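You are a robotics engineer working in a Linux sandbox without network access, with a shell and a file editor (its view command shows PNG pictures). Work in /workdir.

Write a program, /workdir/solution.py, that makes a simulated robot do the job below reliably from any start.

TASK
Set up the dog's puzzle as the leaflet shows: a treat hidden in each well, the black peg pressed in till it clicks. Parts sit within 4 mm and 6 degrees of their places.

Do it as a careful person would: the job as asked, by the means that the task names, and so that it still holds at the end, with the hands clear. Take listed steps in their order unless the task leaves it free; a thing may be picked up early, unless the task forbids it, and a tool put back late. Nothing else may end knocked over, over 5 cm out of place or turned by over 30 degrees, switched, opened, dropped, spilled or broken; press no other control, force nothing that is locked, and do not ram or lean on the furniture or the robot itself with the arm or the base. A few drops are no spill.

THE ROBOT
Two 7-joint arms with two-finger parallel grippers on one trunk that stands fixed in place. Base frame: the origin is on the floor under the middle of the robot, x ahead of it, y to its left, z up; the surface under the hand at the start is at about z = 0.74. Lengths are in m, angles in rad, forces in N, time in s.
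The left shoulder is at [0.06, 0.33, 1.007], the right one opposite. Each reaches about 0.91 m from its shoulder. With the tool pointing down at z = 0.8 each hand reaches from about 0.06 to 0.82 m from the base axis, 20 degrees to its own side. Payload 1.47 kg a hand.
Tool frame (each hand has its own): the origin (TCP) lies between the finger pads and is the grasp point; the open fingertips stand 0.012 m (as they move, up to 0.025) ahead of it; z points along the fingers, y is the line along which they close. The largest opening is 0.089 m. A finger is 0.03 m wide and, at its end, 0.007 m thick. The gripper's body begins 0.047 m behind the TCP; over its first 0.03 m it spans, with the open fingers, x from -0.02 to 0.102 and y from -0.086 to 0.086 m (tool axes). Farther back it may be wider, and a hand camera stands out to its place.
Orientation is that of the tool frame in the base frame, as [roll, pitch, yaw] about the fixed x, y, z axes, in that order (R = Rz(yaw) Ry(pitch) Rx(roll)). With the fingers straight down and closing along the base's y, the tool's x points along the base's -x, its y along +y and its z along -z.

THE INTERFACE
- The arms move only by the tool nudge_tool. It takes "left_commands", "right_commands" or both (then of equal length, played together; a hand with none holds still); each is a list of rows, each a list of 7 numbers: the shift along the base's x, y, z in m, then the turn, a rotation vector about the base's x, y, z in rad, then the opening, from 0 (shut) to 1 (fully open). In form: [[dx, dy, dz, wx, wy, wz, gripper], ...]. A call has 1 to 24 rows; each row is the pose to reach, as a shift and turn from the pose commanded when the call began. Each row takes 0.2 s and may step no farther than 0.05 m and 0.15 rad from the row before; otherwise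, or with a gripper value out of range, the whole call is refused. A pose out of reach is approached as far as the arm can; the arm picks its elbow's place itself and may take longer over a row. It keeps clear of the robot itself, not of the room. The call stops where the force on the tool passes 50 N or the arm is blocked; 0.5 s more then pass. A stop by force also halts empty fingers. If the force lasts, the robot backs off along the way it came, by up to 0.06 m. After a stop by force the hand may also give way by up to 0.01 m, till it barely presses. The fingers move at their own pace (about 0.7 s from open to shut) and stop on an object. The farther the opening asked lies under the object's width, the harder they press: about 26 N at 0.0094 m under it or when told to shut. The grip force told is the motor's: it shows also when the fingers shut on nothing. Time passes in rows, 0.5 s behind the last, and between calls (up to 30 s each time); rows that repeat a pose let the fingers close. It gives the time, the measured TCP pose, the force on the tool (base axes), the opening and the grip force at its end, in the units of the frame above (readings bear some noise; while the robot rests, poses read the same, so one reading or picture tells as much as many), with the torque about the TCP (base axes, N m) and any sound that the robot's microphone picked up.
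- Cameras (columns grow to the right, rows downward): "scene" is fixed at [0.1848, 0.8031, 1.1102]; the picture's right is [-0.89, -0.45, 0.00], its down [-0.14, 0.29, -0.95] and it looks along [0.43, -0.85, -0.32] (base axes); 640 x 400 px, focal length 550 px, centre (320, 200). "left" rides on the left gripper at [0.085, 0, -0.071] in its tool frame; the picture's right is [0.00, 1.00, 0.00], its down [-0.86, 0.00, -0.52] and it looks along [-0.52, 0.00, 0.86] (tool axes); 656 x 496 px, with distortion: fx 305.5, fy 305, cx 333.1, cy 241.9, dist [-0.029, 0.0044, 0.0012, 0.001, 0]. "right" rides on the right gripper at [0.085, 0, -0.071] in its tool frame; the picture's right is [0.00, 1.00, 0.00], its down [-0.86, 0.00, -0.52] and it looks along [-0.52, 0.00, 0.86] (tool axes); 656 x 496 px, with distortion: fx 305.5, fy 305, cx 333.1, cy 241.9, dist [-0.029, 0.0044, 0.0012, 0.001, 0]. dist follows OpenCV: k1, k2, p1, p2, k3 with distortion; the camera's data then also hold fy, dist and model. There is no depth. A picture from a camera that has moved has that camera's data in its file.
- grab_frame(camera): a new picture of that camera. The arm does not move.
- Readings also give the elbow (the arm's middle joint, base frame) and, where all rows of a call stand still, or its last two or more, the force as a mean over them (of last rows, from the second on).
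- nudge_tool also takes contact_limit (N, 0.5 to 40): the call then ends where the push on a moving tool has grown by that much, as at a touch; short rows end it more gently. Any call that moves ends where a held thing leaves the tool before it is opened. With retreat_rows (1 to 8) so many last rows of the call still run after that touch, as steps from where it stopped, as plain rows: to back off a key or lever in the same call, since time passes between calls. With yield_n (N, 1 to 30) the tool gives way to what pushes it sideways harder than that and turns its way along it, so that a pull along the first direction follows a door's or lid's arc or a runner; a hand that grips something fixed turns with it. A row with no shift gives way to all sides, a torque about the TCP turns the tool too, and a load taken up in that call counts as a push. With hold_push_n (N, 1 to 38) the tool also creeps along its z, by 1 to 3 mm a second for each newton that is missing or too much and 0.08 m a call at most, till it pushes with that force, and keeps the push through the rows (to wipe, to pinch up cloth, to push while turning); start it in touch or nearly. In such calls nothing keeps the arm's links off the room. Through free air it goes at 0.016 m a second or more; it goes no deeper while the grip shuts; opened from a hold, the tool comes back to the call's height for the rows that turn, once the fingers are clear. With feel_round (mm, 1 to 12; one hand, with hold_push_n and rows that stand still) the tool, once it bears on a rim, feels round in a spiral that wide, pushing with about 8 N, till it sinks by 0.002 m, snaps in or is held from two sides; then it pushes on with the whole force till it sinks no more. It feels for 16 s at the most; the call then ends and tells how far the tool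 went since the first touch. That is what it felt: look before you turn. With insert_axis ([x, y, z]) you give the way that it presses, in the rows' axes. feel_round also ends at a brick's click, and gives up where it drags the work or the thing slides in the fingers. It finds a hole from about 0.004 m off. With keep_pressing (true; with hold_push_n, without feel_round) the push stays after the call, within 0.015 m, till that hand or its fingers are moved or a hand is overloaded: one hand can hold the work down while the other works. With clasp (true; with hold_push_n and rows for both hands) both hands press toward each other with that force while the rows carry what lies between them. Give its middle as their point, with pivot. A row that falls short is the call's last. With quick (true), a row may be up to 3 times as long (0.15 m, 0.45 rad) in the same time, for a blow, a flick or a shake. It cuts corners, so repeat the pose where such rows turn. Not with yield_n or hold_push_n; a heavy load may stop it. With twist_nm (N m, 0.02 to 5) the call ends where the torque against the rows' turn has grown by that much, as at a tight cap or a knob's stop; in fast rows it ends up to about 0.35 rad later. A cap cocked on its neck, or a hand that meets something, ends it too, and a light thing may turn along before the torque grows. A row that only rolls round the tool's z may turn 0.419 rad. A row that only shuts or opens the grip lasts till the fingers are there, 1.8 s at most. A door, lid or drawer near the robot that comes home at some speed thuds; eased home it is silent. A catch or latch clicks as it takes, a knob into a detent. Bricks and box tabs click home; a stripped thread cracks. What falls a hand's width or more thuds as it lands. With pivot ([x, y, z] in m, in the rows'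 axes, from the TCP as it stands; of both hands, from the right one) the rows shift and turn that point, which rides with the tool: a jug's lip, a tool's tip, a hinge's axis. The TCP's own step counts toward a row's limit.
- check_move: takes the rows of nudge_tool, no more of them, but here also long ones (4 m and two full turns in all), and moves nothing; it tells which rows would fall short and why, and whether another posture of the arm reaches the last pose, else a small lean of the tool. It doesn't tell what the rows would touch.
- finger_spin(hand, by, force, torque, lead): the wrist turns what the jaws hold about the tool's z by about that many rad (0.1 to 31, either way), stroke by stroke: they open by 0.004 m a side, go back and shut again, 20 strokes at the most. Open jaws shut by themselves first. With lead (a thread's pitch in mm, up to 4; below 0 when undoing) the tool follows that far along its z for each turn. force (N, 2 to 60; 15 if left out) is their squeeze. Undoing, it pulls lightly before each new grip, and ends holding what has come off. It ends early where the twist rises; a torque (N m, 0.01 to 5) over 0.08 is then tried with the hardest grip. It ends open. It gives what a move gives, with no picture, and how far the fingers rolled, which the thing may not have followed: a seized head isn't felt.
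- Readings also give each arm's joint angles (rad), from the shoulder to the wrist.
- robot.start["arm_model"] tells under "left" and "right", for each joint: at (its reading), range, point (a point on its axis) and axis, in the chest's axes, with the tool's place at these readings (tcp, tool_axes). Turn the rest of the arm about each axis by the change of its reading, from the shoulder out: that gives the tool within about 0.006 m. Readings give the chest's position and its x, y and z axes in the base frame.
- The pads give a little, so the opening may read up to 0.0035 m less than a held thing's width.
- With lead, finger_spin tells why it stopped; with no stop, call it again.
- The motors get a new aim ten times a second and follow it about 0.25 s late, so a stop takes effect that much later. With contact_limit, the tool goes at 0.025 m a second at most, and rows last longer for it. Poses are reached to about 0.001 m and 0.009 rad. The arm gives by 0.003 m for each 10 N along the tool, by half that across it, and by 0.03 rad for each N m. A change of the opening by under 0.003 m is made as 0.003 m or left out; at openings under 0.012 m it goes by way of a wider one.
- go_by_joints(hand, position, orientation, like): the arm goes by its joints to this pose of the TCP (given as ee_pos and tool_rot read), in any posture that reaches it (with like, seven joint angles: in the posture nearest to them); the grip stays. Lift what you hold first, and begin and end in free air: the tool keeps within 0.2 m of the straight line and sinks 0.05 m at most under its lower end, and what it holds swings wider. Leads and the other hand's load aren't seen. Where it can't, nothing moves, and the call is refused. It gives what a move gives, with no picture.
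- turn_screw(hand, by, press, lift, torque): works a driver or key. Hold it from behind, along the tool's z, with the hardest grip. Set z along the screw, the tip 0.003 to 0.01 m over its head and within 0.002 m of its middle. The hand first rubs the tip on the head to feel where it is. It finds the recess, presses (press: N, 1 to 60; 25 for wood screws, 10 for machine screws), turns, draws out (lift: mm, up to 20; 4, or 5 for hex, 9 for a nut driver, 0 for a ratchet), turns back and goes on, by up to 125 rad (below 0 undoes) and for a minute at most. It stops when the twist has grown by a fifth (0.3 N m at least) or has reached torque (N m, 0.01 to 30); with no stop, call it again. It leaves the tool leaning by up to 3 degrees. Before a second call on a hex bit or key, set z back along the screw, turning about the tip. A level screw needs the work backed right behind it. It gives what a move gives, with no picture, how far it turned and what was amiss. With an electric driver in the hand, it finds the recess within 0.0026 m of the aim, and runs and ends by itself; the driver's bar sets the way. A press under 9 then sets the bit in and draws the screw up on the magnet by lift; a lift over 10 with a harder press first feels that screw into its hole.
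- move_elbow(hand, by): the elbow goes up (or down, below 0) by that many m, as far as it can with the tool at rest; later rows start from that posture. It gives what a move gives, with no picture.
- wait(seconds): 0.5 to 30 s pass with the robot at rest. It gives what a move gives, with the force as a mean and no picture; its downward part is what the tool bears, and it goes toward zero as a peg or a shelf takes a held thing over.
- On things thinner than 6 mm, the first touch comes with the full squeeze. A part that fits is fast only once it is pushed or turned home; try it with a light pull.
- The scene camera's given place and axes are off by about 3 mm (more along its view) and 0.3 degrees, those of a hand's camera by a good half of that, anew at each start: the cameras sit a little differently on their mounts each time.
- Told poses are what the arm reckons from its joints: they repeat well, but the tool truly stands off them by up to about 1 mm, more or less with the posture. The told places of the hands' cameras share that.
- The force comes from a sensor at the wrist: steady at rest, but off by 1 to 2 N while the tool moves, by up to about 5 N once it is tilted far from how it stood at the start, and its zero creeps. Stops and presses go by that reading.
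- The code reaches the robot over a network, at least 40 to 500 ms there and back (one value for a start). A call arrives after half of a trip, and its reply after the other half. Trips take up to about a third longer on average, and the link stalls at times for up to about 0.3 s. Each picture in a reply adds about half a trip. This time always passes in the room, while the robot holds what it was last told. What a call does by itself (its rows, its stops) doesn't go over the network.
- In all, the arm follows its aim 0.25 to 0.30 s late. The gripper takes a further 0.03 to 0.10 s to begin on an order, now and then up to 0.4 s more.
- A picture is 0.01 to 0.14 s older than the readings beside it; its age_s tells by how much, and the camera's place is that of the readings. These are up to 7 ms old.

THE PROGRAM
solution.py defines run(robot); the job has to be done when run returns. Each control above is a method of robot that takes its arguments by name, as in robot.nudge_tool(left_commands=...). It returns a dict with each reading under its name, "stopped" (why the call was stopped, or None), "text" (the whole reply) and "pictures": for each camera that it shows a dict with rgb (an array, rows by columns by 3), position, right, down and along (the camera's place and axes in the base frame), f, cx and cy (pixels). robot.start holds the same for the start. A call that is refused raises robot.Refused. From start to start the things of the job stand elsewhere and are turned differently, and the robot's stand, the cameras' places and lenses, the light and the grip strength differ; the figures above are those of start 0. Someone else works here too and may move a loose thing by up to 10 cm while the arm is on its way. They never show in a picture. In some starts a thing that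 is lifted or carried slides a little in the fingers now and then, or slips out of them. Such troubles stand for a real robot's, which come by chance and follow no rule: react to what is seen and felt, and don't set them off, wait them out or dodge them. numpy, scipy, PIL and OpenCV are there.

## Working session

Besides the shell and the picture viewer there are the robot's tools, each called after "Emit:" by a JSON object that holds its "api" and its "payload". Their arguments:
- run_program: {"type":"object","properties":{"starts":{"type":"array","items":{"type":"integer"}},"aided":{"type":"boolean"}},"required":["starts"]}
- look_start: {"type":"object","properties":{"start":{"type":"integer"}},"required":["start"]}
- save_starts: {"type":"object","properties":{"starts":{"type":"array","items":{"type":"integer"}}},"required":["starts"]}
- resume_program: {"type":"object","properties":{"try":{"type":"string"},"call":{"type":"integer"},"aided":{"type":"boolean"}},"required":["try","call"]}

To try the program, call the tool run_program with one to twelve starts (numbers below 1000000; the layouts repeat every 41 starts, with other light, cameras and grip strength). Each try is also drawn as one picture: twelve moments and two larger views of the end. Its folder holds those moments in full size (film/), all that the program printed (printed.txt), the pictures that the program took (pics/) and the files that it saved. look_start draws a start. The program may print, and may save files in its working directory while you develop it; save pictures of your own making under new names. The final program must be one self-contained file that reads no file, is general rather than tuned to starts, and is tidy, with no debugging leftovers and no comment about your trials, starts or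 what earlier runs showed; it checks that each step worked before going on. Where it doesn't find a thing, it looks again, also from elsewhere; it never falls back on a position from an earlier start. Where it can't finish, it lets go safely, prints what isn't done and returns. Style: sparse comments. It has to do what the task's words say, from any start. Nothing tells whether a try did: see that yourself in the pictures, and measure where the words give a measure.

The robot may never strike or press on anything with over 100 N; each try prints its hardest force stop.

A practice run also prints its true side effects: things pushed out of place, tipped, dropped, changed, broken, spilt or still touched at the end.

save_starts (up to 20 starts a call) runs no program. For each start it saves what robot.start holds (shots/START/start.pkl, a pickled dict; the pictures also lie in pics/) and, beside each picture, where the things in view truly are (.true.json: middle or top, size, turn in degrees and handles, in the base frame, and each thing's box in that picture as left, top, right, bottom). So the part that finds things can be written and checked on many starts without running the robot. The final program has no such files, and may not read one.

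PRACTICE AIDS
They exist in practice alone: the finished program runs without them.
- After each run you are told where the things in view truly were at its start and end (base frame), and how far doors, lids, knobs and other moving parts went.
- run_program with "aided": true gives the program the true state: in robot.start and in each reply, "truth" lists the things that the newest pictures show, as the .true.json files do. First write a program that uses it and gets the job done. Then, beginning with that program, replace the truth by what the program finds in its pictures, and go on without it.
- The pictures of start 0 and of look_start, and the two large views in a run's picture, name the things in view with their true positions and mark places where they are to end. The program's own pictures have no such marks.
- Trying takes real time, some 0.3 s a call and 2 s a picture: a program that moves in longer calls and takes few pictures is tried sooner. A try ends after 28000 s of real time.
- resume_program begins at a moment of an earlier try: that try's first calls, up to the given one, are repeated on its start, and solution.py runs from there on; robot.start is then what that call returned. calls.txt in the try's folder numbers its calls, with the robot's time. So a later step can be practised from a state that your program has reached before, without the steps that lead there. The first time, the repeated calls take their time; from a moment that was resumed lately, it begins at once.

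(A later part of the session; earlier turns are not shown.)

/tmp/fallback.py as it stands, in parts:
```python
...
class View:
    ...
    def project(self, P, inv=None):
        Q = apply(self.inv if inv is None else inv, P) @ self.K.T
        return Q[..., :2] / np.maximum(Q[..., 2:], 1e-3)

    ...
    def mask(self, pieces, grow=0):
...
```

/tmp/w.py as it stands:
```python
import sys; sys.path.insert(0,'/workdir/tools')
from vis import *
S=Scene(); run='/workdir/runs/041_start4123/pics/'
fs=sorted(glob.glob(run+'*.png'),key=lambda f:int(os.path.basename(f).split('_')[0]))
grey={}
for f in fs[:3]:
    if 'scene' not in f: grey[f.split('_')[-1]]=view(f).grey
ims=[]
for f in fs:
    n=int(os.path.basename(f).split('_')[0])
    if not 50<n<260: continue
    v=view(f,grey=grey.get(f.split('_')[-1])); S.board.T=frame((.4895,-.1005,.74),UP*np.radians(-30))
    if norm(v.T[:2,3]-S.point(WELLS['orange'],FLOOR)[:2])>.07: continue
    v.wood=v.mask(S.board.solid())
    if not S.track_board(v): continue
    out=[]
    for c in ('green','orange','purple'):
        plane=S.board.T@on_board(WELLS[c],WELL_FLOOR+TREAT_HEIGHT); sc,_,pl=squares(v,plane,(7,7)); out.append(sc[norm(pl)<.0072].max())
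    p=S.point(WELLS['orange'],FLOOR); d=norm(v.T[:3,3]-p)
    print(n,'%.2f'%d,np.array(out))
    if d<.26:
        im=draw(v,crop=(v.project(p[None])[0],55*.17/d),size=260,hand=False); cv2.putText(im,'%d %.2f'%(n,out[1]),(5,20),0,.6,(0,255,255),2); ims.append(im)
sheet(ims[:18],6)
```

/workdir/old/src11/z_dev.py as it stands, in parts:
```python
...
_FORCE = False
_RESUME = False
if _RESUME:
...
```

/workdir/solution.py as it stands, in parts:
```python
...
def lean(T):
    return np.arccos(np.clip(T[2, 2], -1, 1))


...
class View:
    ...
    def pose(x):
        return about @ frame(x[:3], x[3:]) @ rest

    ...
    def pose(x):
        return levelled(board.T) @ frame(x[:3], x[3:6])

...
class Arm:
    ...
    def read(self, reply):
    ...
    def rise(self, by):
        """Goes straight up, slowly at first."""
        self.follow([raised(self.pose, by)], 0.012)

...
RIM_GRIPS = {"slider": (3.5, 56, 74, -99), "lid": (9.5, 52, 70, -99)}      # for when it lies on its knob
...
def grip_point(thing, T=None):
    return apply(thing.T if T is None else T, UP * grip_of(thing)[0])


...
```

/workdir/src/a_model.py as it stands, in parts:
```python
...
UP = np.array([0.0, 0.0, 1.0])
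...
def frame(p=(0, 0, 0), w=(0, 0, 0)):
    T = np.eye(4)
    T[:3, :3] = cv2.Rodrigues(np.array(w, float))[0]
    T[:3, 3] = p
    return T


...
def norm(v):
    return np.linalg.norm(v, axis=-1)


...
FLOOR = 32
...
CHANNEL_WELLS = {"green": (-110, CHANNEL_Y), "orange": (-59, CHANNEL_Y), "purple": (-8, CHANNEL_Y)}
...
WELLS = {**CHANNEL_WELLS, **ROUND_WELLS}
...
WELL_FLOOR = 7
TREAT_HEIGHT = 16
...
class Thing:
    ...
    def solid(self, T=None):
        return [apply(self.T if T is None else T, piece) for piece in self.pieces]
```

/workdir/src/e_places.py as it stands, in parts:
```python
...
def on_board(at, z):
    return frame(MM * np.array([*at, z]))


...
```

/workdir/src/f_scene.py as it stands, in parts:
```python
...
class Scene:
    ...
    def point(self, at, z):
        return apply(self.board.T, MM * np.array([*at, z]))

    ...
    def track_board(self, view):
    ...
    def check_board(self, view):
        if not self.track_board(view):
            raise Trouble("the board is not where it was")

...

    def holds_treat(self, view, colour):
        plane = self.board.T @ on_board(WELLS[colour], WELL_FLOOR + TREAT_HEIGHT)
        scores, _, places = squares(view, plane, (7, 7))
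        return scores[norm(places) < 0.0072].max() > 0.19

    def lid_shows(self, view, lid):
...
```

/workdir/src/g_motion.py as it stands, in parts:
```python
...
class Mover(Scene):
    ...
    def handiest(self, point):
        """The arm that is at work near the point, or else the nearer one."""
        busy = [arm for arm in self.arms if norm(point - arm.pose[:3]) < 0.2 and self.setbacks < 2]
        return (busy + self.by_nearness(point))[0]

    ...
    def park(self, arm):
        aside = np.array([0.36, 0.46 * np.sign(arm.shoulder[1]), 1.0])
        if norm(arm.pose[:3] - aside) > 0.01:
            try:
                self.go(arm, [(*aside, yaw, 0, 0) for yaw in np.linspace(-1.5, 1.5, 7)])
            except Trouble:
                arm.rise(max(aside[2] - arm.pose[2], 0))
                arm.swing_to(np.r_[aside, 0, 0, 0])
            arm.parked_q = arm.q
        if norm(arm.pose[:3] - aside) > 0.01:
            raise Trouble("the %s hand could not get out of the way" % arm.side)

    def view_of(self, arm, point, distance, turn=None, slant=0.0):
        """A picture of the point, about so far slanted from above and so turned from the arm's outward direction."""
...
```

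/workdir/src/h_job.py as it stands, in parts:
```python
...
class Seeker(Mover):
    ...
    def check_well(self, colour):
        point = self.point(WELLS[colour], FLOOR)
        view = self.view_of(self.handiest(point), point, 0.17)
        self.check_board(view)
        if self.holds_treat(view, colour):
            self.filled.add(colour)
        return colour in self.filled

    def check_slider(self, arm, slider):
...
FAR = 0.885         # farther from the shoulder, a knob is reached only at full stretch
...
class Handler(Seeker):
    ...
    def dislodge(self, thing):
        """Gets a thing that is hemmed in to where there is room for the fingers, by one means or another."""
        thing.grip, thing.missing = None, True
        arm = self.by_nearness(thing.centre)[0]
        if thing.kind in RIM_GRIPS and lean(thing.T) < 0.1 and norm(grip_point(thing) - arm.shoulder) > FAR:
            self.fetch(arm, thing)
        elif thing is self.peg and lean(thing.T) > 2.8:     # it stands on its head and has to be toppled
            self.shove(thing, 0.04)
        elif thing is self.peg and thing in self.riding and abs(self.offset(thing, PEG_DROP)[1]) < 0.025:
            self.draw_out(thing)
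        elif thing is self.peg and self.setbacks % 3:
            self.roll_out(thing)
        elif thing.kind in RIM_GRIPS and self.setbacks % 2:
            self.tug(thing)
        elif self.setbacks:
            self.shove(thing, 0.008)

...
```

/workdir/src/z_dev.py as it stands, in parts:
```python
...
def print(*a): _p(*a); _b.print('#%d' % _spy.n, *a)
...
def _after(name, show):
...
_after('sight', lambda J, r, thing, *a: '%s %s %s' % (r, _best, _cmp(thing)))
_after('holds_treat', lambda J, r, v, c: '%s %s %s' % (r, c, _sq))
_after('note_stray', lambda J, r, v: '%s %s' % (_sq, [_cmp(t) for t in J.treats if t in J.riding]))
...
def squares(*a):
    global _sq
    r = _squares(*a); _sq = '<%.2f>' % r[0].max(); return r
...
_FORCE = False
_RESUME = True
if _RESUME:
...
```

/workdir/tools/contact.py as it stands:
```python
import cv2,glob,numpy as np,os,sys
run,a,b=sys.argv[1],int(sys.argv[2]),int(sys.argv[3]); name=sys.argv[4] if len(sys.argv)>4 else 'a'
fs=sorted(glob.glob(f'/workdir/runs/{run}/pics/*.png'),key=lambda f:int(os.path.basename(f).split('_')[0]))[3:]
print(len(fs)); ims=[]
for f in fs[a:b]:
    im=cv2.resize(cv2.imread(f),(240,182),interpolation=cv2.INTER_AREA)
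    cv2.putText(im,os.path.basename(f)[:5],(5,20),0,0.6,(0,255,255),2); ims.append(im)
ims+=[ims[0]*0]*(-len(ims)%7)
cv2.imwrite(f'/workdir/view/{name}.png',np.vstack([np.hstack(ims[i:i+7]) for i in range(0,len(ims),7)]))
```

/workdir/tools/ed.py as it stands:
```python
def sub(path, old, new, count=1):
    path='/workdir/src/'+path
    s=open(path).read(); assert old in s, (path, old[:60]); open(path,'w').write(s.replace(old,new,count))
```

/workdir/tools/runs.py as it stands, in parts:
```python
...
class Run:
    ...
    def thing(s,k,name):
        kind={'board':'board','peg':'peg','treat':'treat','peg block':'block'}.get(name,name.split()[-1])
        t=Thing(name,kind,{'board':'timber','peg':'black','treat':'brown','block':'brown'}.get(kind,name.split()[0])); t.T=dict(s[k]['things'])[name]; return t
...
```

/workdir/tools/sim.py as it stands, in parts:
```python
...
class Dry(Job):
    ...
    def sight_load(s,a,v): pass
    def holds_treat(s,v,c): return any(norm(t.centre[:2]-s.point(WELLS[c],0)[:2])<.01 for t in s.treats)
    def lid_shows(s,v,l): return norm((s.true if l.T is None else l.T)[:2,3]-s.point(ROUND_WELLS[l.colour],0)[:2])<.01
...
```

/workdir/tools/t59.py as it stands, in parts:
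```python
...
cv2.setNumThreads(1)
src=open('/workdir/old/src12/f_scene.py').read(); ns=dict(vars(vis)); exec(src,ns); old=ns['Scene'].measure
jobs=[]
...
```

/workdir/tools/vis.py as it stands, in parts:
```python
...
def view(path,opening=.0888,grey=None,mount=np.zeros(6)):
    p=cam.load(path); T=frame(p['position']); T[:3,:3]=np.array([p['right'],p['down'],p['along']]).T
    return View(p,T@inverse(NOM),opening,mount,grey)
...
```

View /workdir/view/a.png

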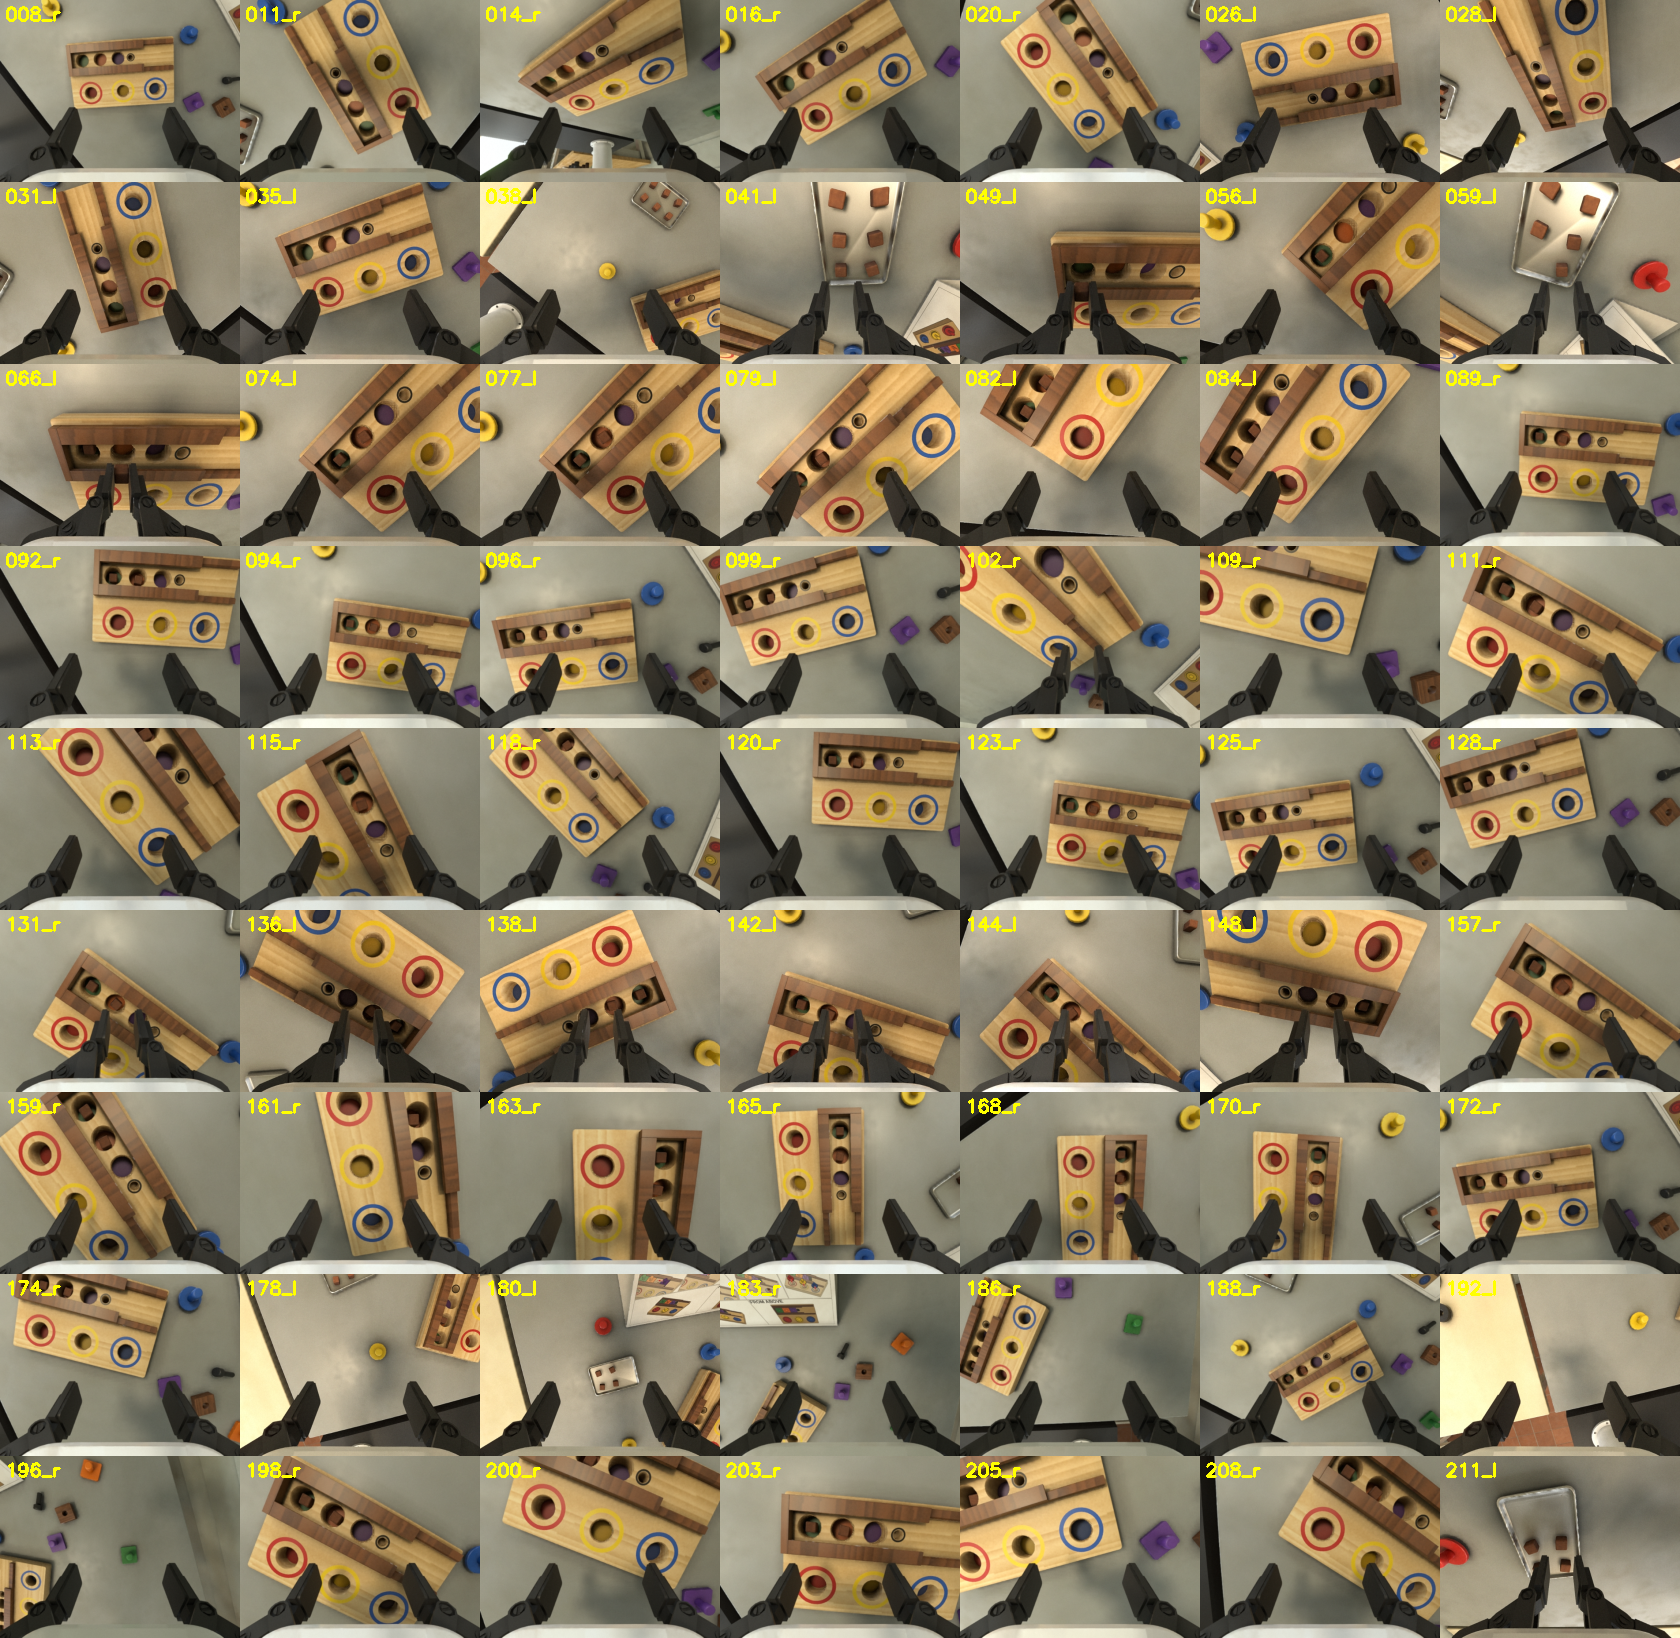

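```bash
cd /workdir && sed -i 's/view(f)\.grey/view(f[:-4]).grey/; s/v=view(f,/v=view(f[:-4],/' /tmp/w.py && python /tmp/w.py
```

```text
56 0.18 [0.61 0.06 0.09]
74 0.17 [0.69 0.18 0.07]
77 0.17 [0.76 0.18 0.07]
79 0.18 [0.08 0.46 0.05]
89 0.24 [0.31 0.11 0.07]
94 0.25 [0.27 0.14 0.07]
111 0.18 [1.01 0.34 0.05]
115 0.17 [0.5  0.17 0.07]
123 0.25 [0.27 0.12 0.07]
131 0.19 [0.57 0.23 0.08]
136 0.19 [1.03 0.27 0.08]
138 0.19 [ 0.78  0.32 -0.07]
142 0.20 [0.67 0.04 0.  ]
144 0.19 [0.54 0.19 0.19]
157 0.17 [0.5  0.14 0.08]
159 0.18 [1.11 0.39 0.06]
165 0.24 [0.39 0.18 0.05]
170 0.24 [0.28 0.13 0.07]
198 0.18 [1.03 0.34 0.06]
203 0.17 [0.55 0.13 0.07]
226 0.17 [0.47 0.62 0.08]
231 0.24 [0.28 1.   0.08]
250 0.18 [1.04 0.36 0.45]
```

View /workdir/view/a.png

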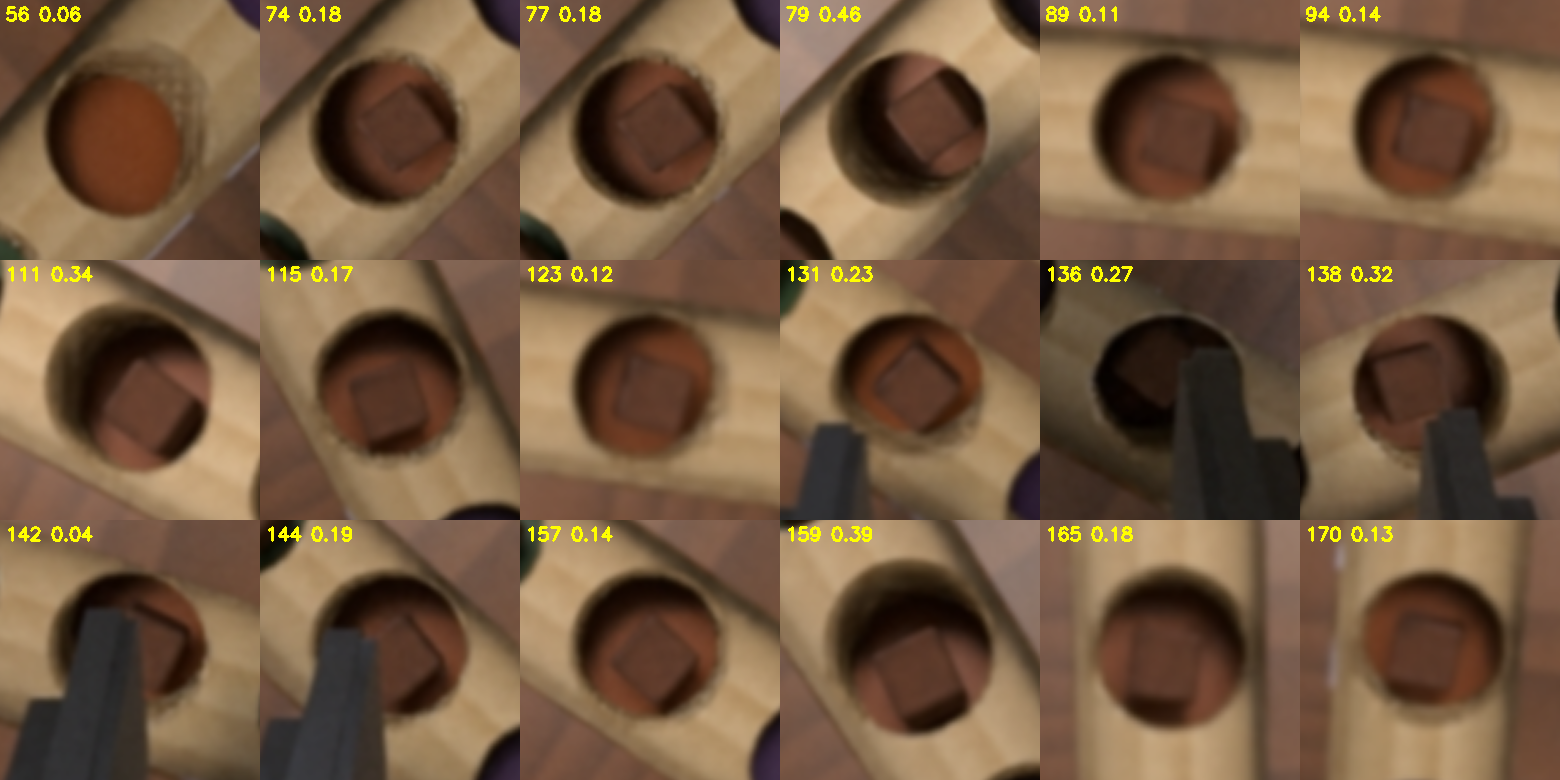

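```bash
cd /workdir && python tools/contact.py 041_start4123 62 118 a; cat > /tmp/w2.py <<'E'
import sys,re; sys.path.insert(0,'/workdir/tools')
from vis import *
B={12:(.458,-.113,-89),13:(.603,-.109,-88),14:(.57,-.17,-95),15:(.592,.018,5),16:(.517,-.078,-152),17:(.479,-.097,-103),18:(.573,-.019,21),19:(.582,.003,-21),20:(.598,-.054,-97),21:(.503,-.055,-51),22:(.59,-.056,-91),23:(.49,-.1,-30)}
for s,(x,y,a) in B.items():
    S=Scene(); fs=sorted(glob.glob(f'/workdir/runs/041_start41{s}/pics/*.png'),key=lambda f:int(os.path.basename(f).split('_')[0]))
    grey={f.split('_')[-1]:view(f[:-4]).grey for f in fs[:3] if 'scene' not in f}; k=0
    for f in fs[12:30]:
        v=view(f[:-4],grey=grey.get(f.split('_')[-1])); S.board.T=frame((x,y,.74),UP*np.radians(a))
        if abs(v.T[2,3]-.942)>.004 or min(norm(v.T[:2,3]-S.point(w,0)[:2]) for w in CHANNEL_WELLS.values())>.02: continue
        v.wood=v.mask(S.board.solid())
        if not S.track_board(v): continue
        out=[]
        for c in WELLS:
            p=S.point(WELLS[c],FLOOR); off=norm(v.T[:2,3]-p[:2]); u=v.project(p[None])[0]
            if off>.11 or u[1]>300: continue
            sc,_,pl=squares(v,S.board.T@on_board(WELLS[c],WELL_FLOOR+TREAT_HEIGHT),(7,7)); out.append('%s@%.0f %.2f'%(c[0],off*100,sc[norm(pl)<.0072].max()))
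        print(s,' | '.join(out)); k+=1
        if k==2: break
E
python /tmp/w2.py
```

```text
117
12 g@10 0.40 | o@5 0.09 | p@0 0.50
12 g@5 0.10 | o@0 0.47 | p@5 0.56 | r@10 0.45
13 g@10 0.37 | o@5 0.09 | p@0 0.80
13 g@5 0.15 | o@0 0.36 | p@5 0.91
14 o@5 0.18 | p@0 1.42
14 g@5 0.13 | o@1 1.04 | p@6 0.70 | r@10 0.41
15 g@0 0.49 | o@5 0.04 | p@10 0.21
15 g@5 1.08 | o@0 0.42 | p@5 0.05
16 g@10 0.42 | o@5 0.06 | p@0 0.65
16 g@5 0.09 | o@0 0.50 | p@5 1.17 | r@10 0.47
17 o@6 0.11 | p@0 0.75 | y@10 0.34
17 g@5 0.11 | o@0 0.60 | p@5 0.48 | r@10 0.27
18 g@0 0.84 | o@5 0.06 | p@10 0.35 | r@10 0.11
18 g@6 1.59 | o@0 0.35 | p@5 0.08
19 g@0 0.45 | o@5 0.05 | p@10 0.08
19 g@5 0.52 | o@0 0.55 | p@5 0.05
20 g@10 0.39 | o@5 0.07 | p@1 1.13
20 g@5 0.15 | o@0 0.80 | p@5 1.14
21 g@0 0.35 | o@5 0.05 | p@10 0.06
21 g@10 1.12 | o@5 0.13 | p@0 0.44
22 g@10 0.39 | o@5 0.09 | p@0 1.06
22 g@5 0.13 | o@0 0.86 | p@5 0.60 | r@10 0.43
23 g@0 0.61 | o@5 0.06 | p@10 0.09 | r@10 0.26
23 g@5 0.69 | o@0 0.18 | p@5 0.07
```

View /workdir/view/a.png

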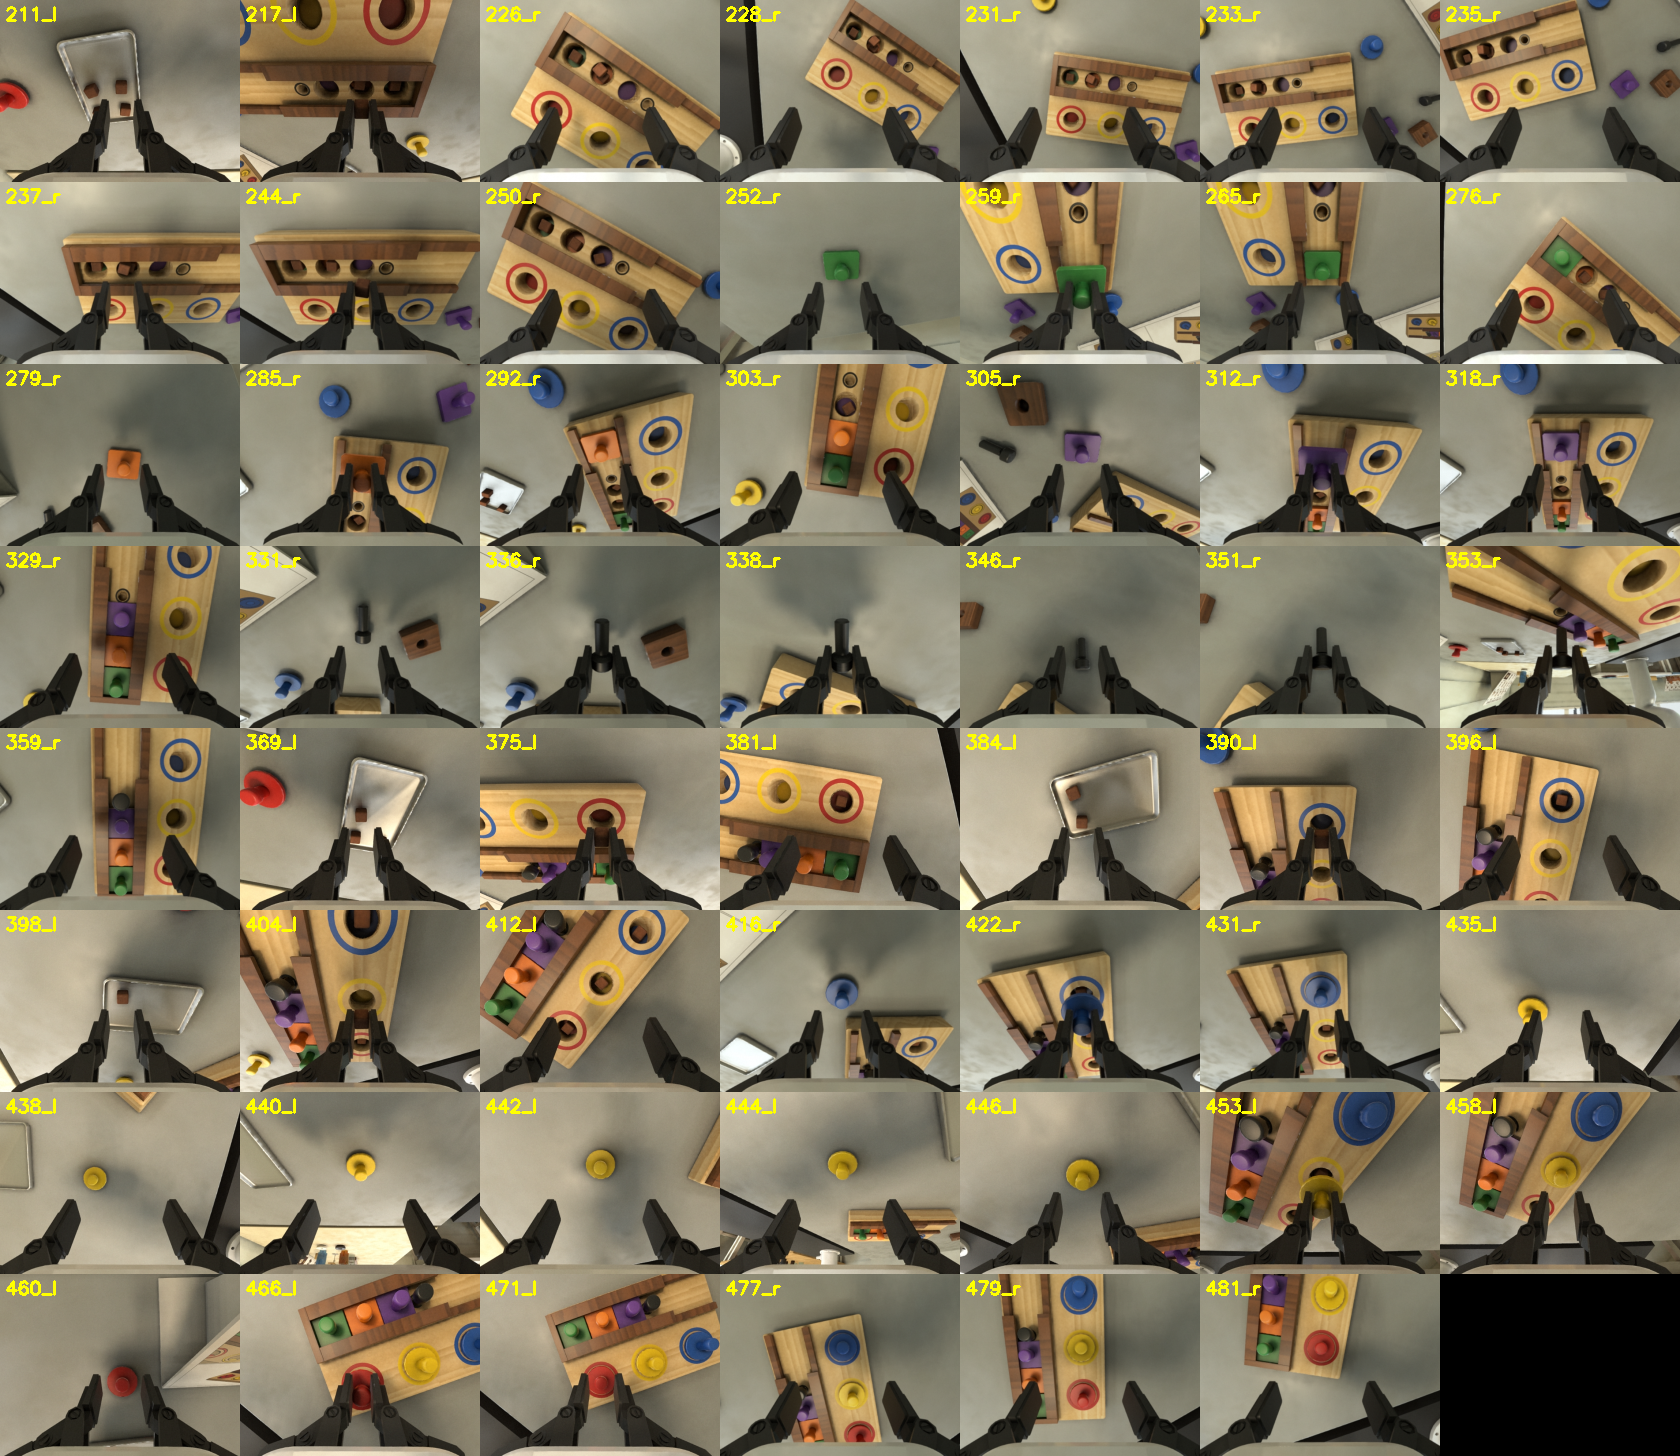

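```bash
cd /workdir/tools && python - <<'E'
from ed import sub
sub('f_scene.py','''    def holds_treat(self, view, colour):
        plane = self.board.T @ on_board(WELLS[colour], WELL_FLOOR + TREAT_HEIGHT)
        scores, _, places = squares(view, plane, (7, 7))
        return scores[norm(places) < 0.0072].max() > 0.19
''','''    def treat_score(self, view, colour):
        """How well a treat shows in a well; the farther aside the camera, the more the bare wall looks like one."""
        plane = self.board.T @ on_board(WELLS[colour], WELL_FLOOR + TREAT_HEIGHT)
        scores, _, places = squares(view, plane, (7, 7))
        return scores[norm(places) < 0.0072].max() - 30 * norm(view.T[:2, 3] - plane[:2, 3]) ** 2
''')
sub('h_job.py','''        view = self.view_of(self.handiest(point), point, 0.17)
        self.check_board(view)
        if self.holds_treat(view, colour):
            self.filled.add(colour)
        return colour in self.filled
''','''        for way in ((None, 0), (-1, 0.22), (1, 0.22)):      # from a little aside, a treat's dark flanks show
            view = self.view_of(self.handiest(point), point, 0.17, *way)
            self.check_board(view)
            score = self.treat_score(view, colour)
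            if score > 0.19:
                self.filled.add(colour)
            if not 0.08 < score <= 0.19:
                break
        return colour in self.filled
''')
sub('g_motion.py','''                arm.rise(max(aside[2] - arm.pose[2], 0))
''','''                for _ in range(20):         # a stretched arm gets up only bit by bit
                    if arm.pose[2] < aside[2] - 0.02:
                        arm.rise(aside[2] - arm.pose[2])
''')
sub('h_job.py','''        if thing.kind in RIM_GRIPS and lean(thing.T) < 0.1 and norm(grip_point(thing) - arm.shoulder) > FAR:
''','''        far = norm(grip_point(thing) - arm.shoulder) > FAR
        if thing.kind in RIM_GRIPS and lean(thing.T) < 0.1 and far and not self.setbacks % 2:
''')
sub('h_job.py','''        """Gets a thing that is hemmed in to where there is room for the fingers, by one means or another."""''',
'''        """Gets a thing that is hemmed in or too far out to where the fingers can take it, by one means or another."""''')
sub('z_dev.py',"_after('holds_treat'","_after('treat_score'")
sub('z_dev.py',"_RESUME = True","_RESUME = False")
s=open('sim.py').read().replace("def holds_treat(s,v,c): return any(","def treat_score(s,v,c): return 1.0*any(");open('sim.py','w').write(s)
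E
cd .. && tools/build.sh final && awk 'length>120' solution.py | wc -l; grep -n "holds_treat\|_RESUME\|truth" solution.py; python -m pyflakes solution.py 2>&1 | head; grep -n "def fetch" -A26 solution.py; timeout 400 python tools/sim.py "range(0,4)"; sed -i 's/^B={.*/B={14:(.57,-.17,-95),23:(.49,-.1,-30)}/; s/sc,_,pl=squares.*/out.append("%s@%.0f %.2f"%(c[0],off*100,S.treat_score(v,c)))/' /tmp/w2.py; python /tmp/w2.py
```

```text
1957 solution.py
0
python3.13: No module named pyflakes
1652:    def fetch(self, arm, thing):
1653-        """Nips a part's knob with the very ends of the fingers and brings it a little nearer."""
1654-        knob, opening, heights = grip_point(thing) + 0.002 * UP, 0.034, self.heights(thing)
1655-        outward = heading(knob - arm.shoulder)
1656-        nips = np.array([(0, 0, 0, outward + by, tilt, 0) for by in np.linspace(-0.6, 0.6, 17)
1657-                         for tilt in np.linspace(0.78, 1.02, 5)])
1658-        nips[:, :3] = knob - tool_axes(nips) @ (0.005, 0, fingertip(grip_of(thing)[1]) - 0.004)
1659-        nearer = nips - (0.05 * np.cos(outward), 0.05 * np.sin(outward), -0.003, 0, 0.28, 0)
1660-        overs = raised(nearer, 0.04)
1661-        then = np.concatenate([line(overs, nearer, 3), line(nearer, nips, 6)], 1)
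1662-        cost, paths, joints = self.route(arm, overs, TABLE_Z + 0.11, self.heights(), opening)
1663-        more, joints = arm.rehearse(joints, then[:, :-1], heights, opening, np.zeros((len(nips), 1, 3)))
1664-        cost += more + norm(arm.kinematics(arm.solve(joints, nips))[0] - nips[:, :3]) / MM
1665-        if not np.isfinite(cost).any():
1666-            raise Trouble("the %s is out of reach" % thing.name)
1667-        best = cost.argmin()
1668-        self.park(arm.other)
1669-        arm.width = opening
1670-        arm.move(paths[best], 0.04)
1671-        arm.follow(then[best], 0.004, contact_limit=4)
1672-        arm.grip(0)
1673-        arm.follow([raised(arm.pose, 0.003), nearer[best]], 0.004, contact_limit=6)
1674-        arm.grip(opening + 0.01)
1675-        arm.rise(0.08)
1676-
1677-    def ways_out(self, thing, far):
1678-        """Directions in which the thing might be moved so far along the table, as (cost, direction)."""
0 tL1.8 tL1.3 tL0.8 tL1.6 tL1.4 sR0.8 sR0.8 sR0.7 sR1.4 pR7.8 pR4.4 pR4.2 tL1.5 tL0.8 tL0.6 lL0.8 lL0.5 lL0.9 lL4.1 lL4.2 B[(13, ''), (13, '')] n222 cpu44  
1 tL1.8 tL1.4 tL1.7 tL1.4 sR0.7 sR0.7 sR2.3 pR5.2 tL1.0 tL1.2 tL0.7 tL0.4 lL0.9 lL0.9 lL1.5 B[(68, ''), (99, '')] n196 cpu29  
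2 tL1.7 tL1.3 tL1.5 tL1.3 tL1.8 sR0.9 sR0.6 sR2.1 sR0.9 pR4.0 pR4.1 tL1.1 tL0.5 tL0.9 tL0.4 tL0.9 lL0.6 lL0.8 lL0.5 lL0.8 B[(61, ''), (67, '')] n217 cpu34  
3 tL1.9 tL1.3 tL1.1 tL0.8 tL1.4 sR0.5 sR1.4 sR1.4 sR0.7 pXX pR6.2 pR5.6 pR4.2 tL0.9 tL0.9 tL0.4 tL0.9 lL0.6 lL1.8 lL0.8 B[(35, ''), (46, '')] n221 cpu51  
14 o@5 0.09 | p@0 1.42
14 g@5 0.06 | o@1 1.04 | p@6 0.60 | r@10 0.11
23 g@0 0.61 | o@5 -0.02 | p@10 -0.23 | r@10 -0.02
23 g@5 0.61 | o@0 0.18 | p@5 -0.01
```

```bash
cd /workdir && cp solution.py old/final_043.py && cp -r src old/src14
```

```text
(no output)
```

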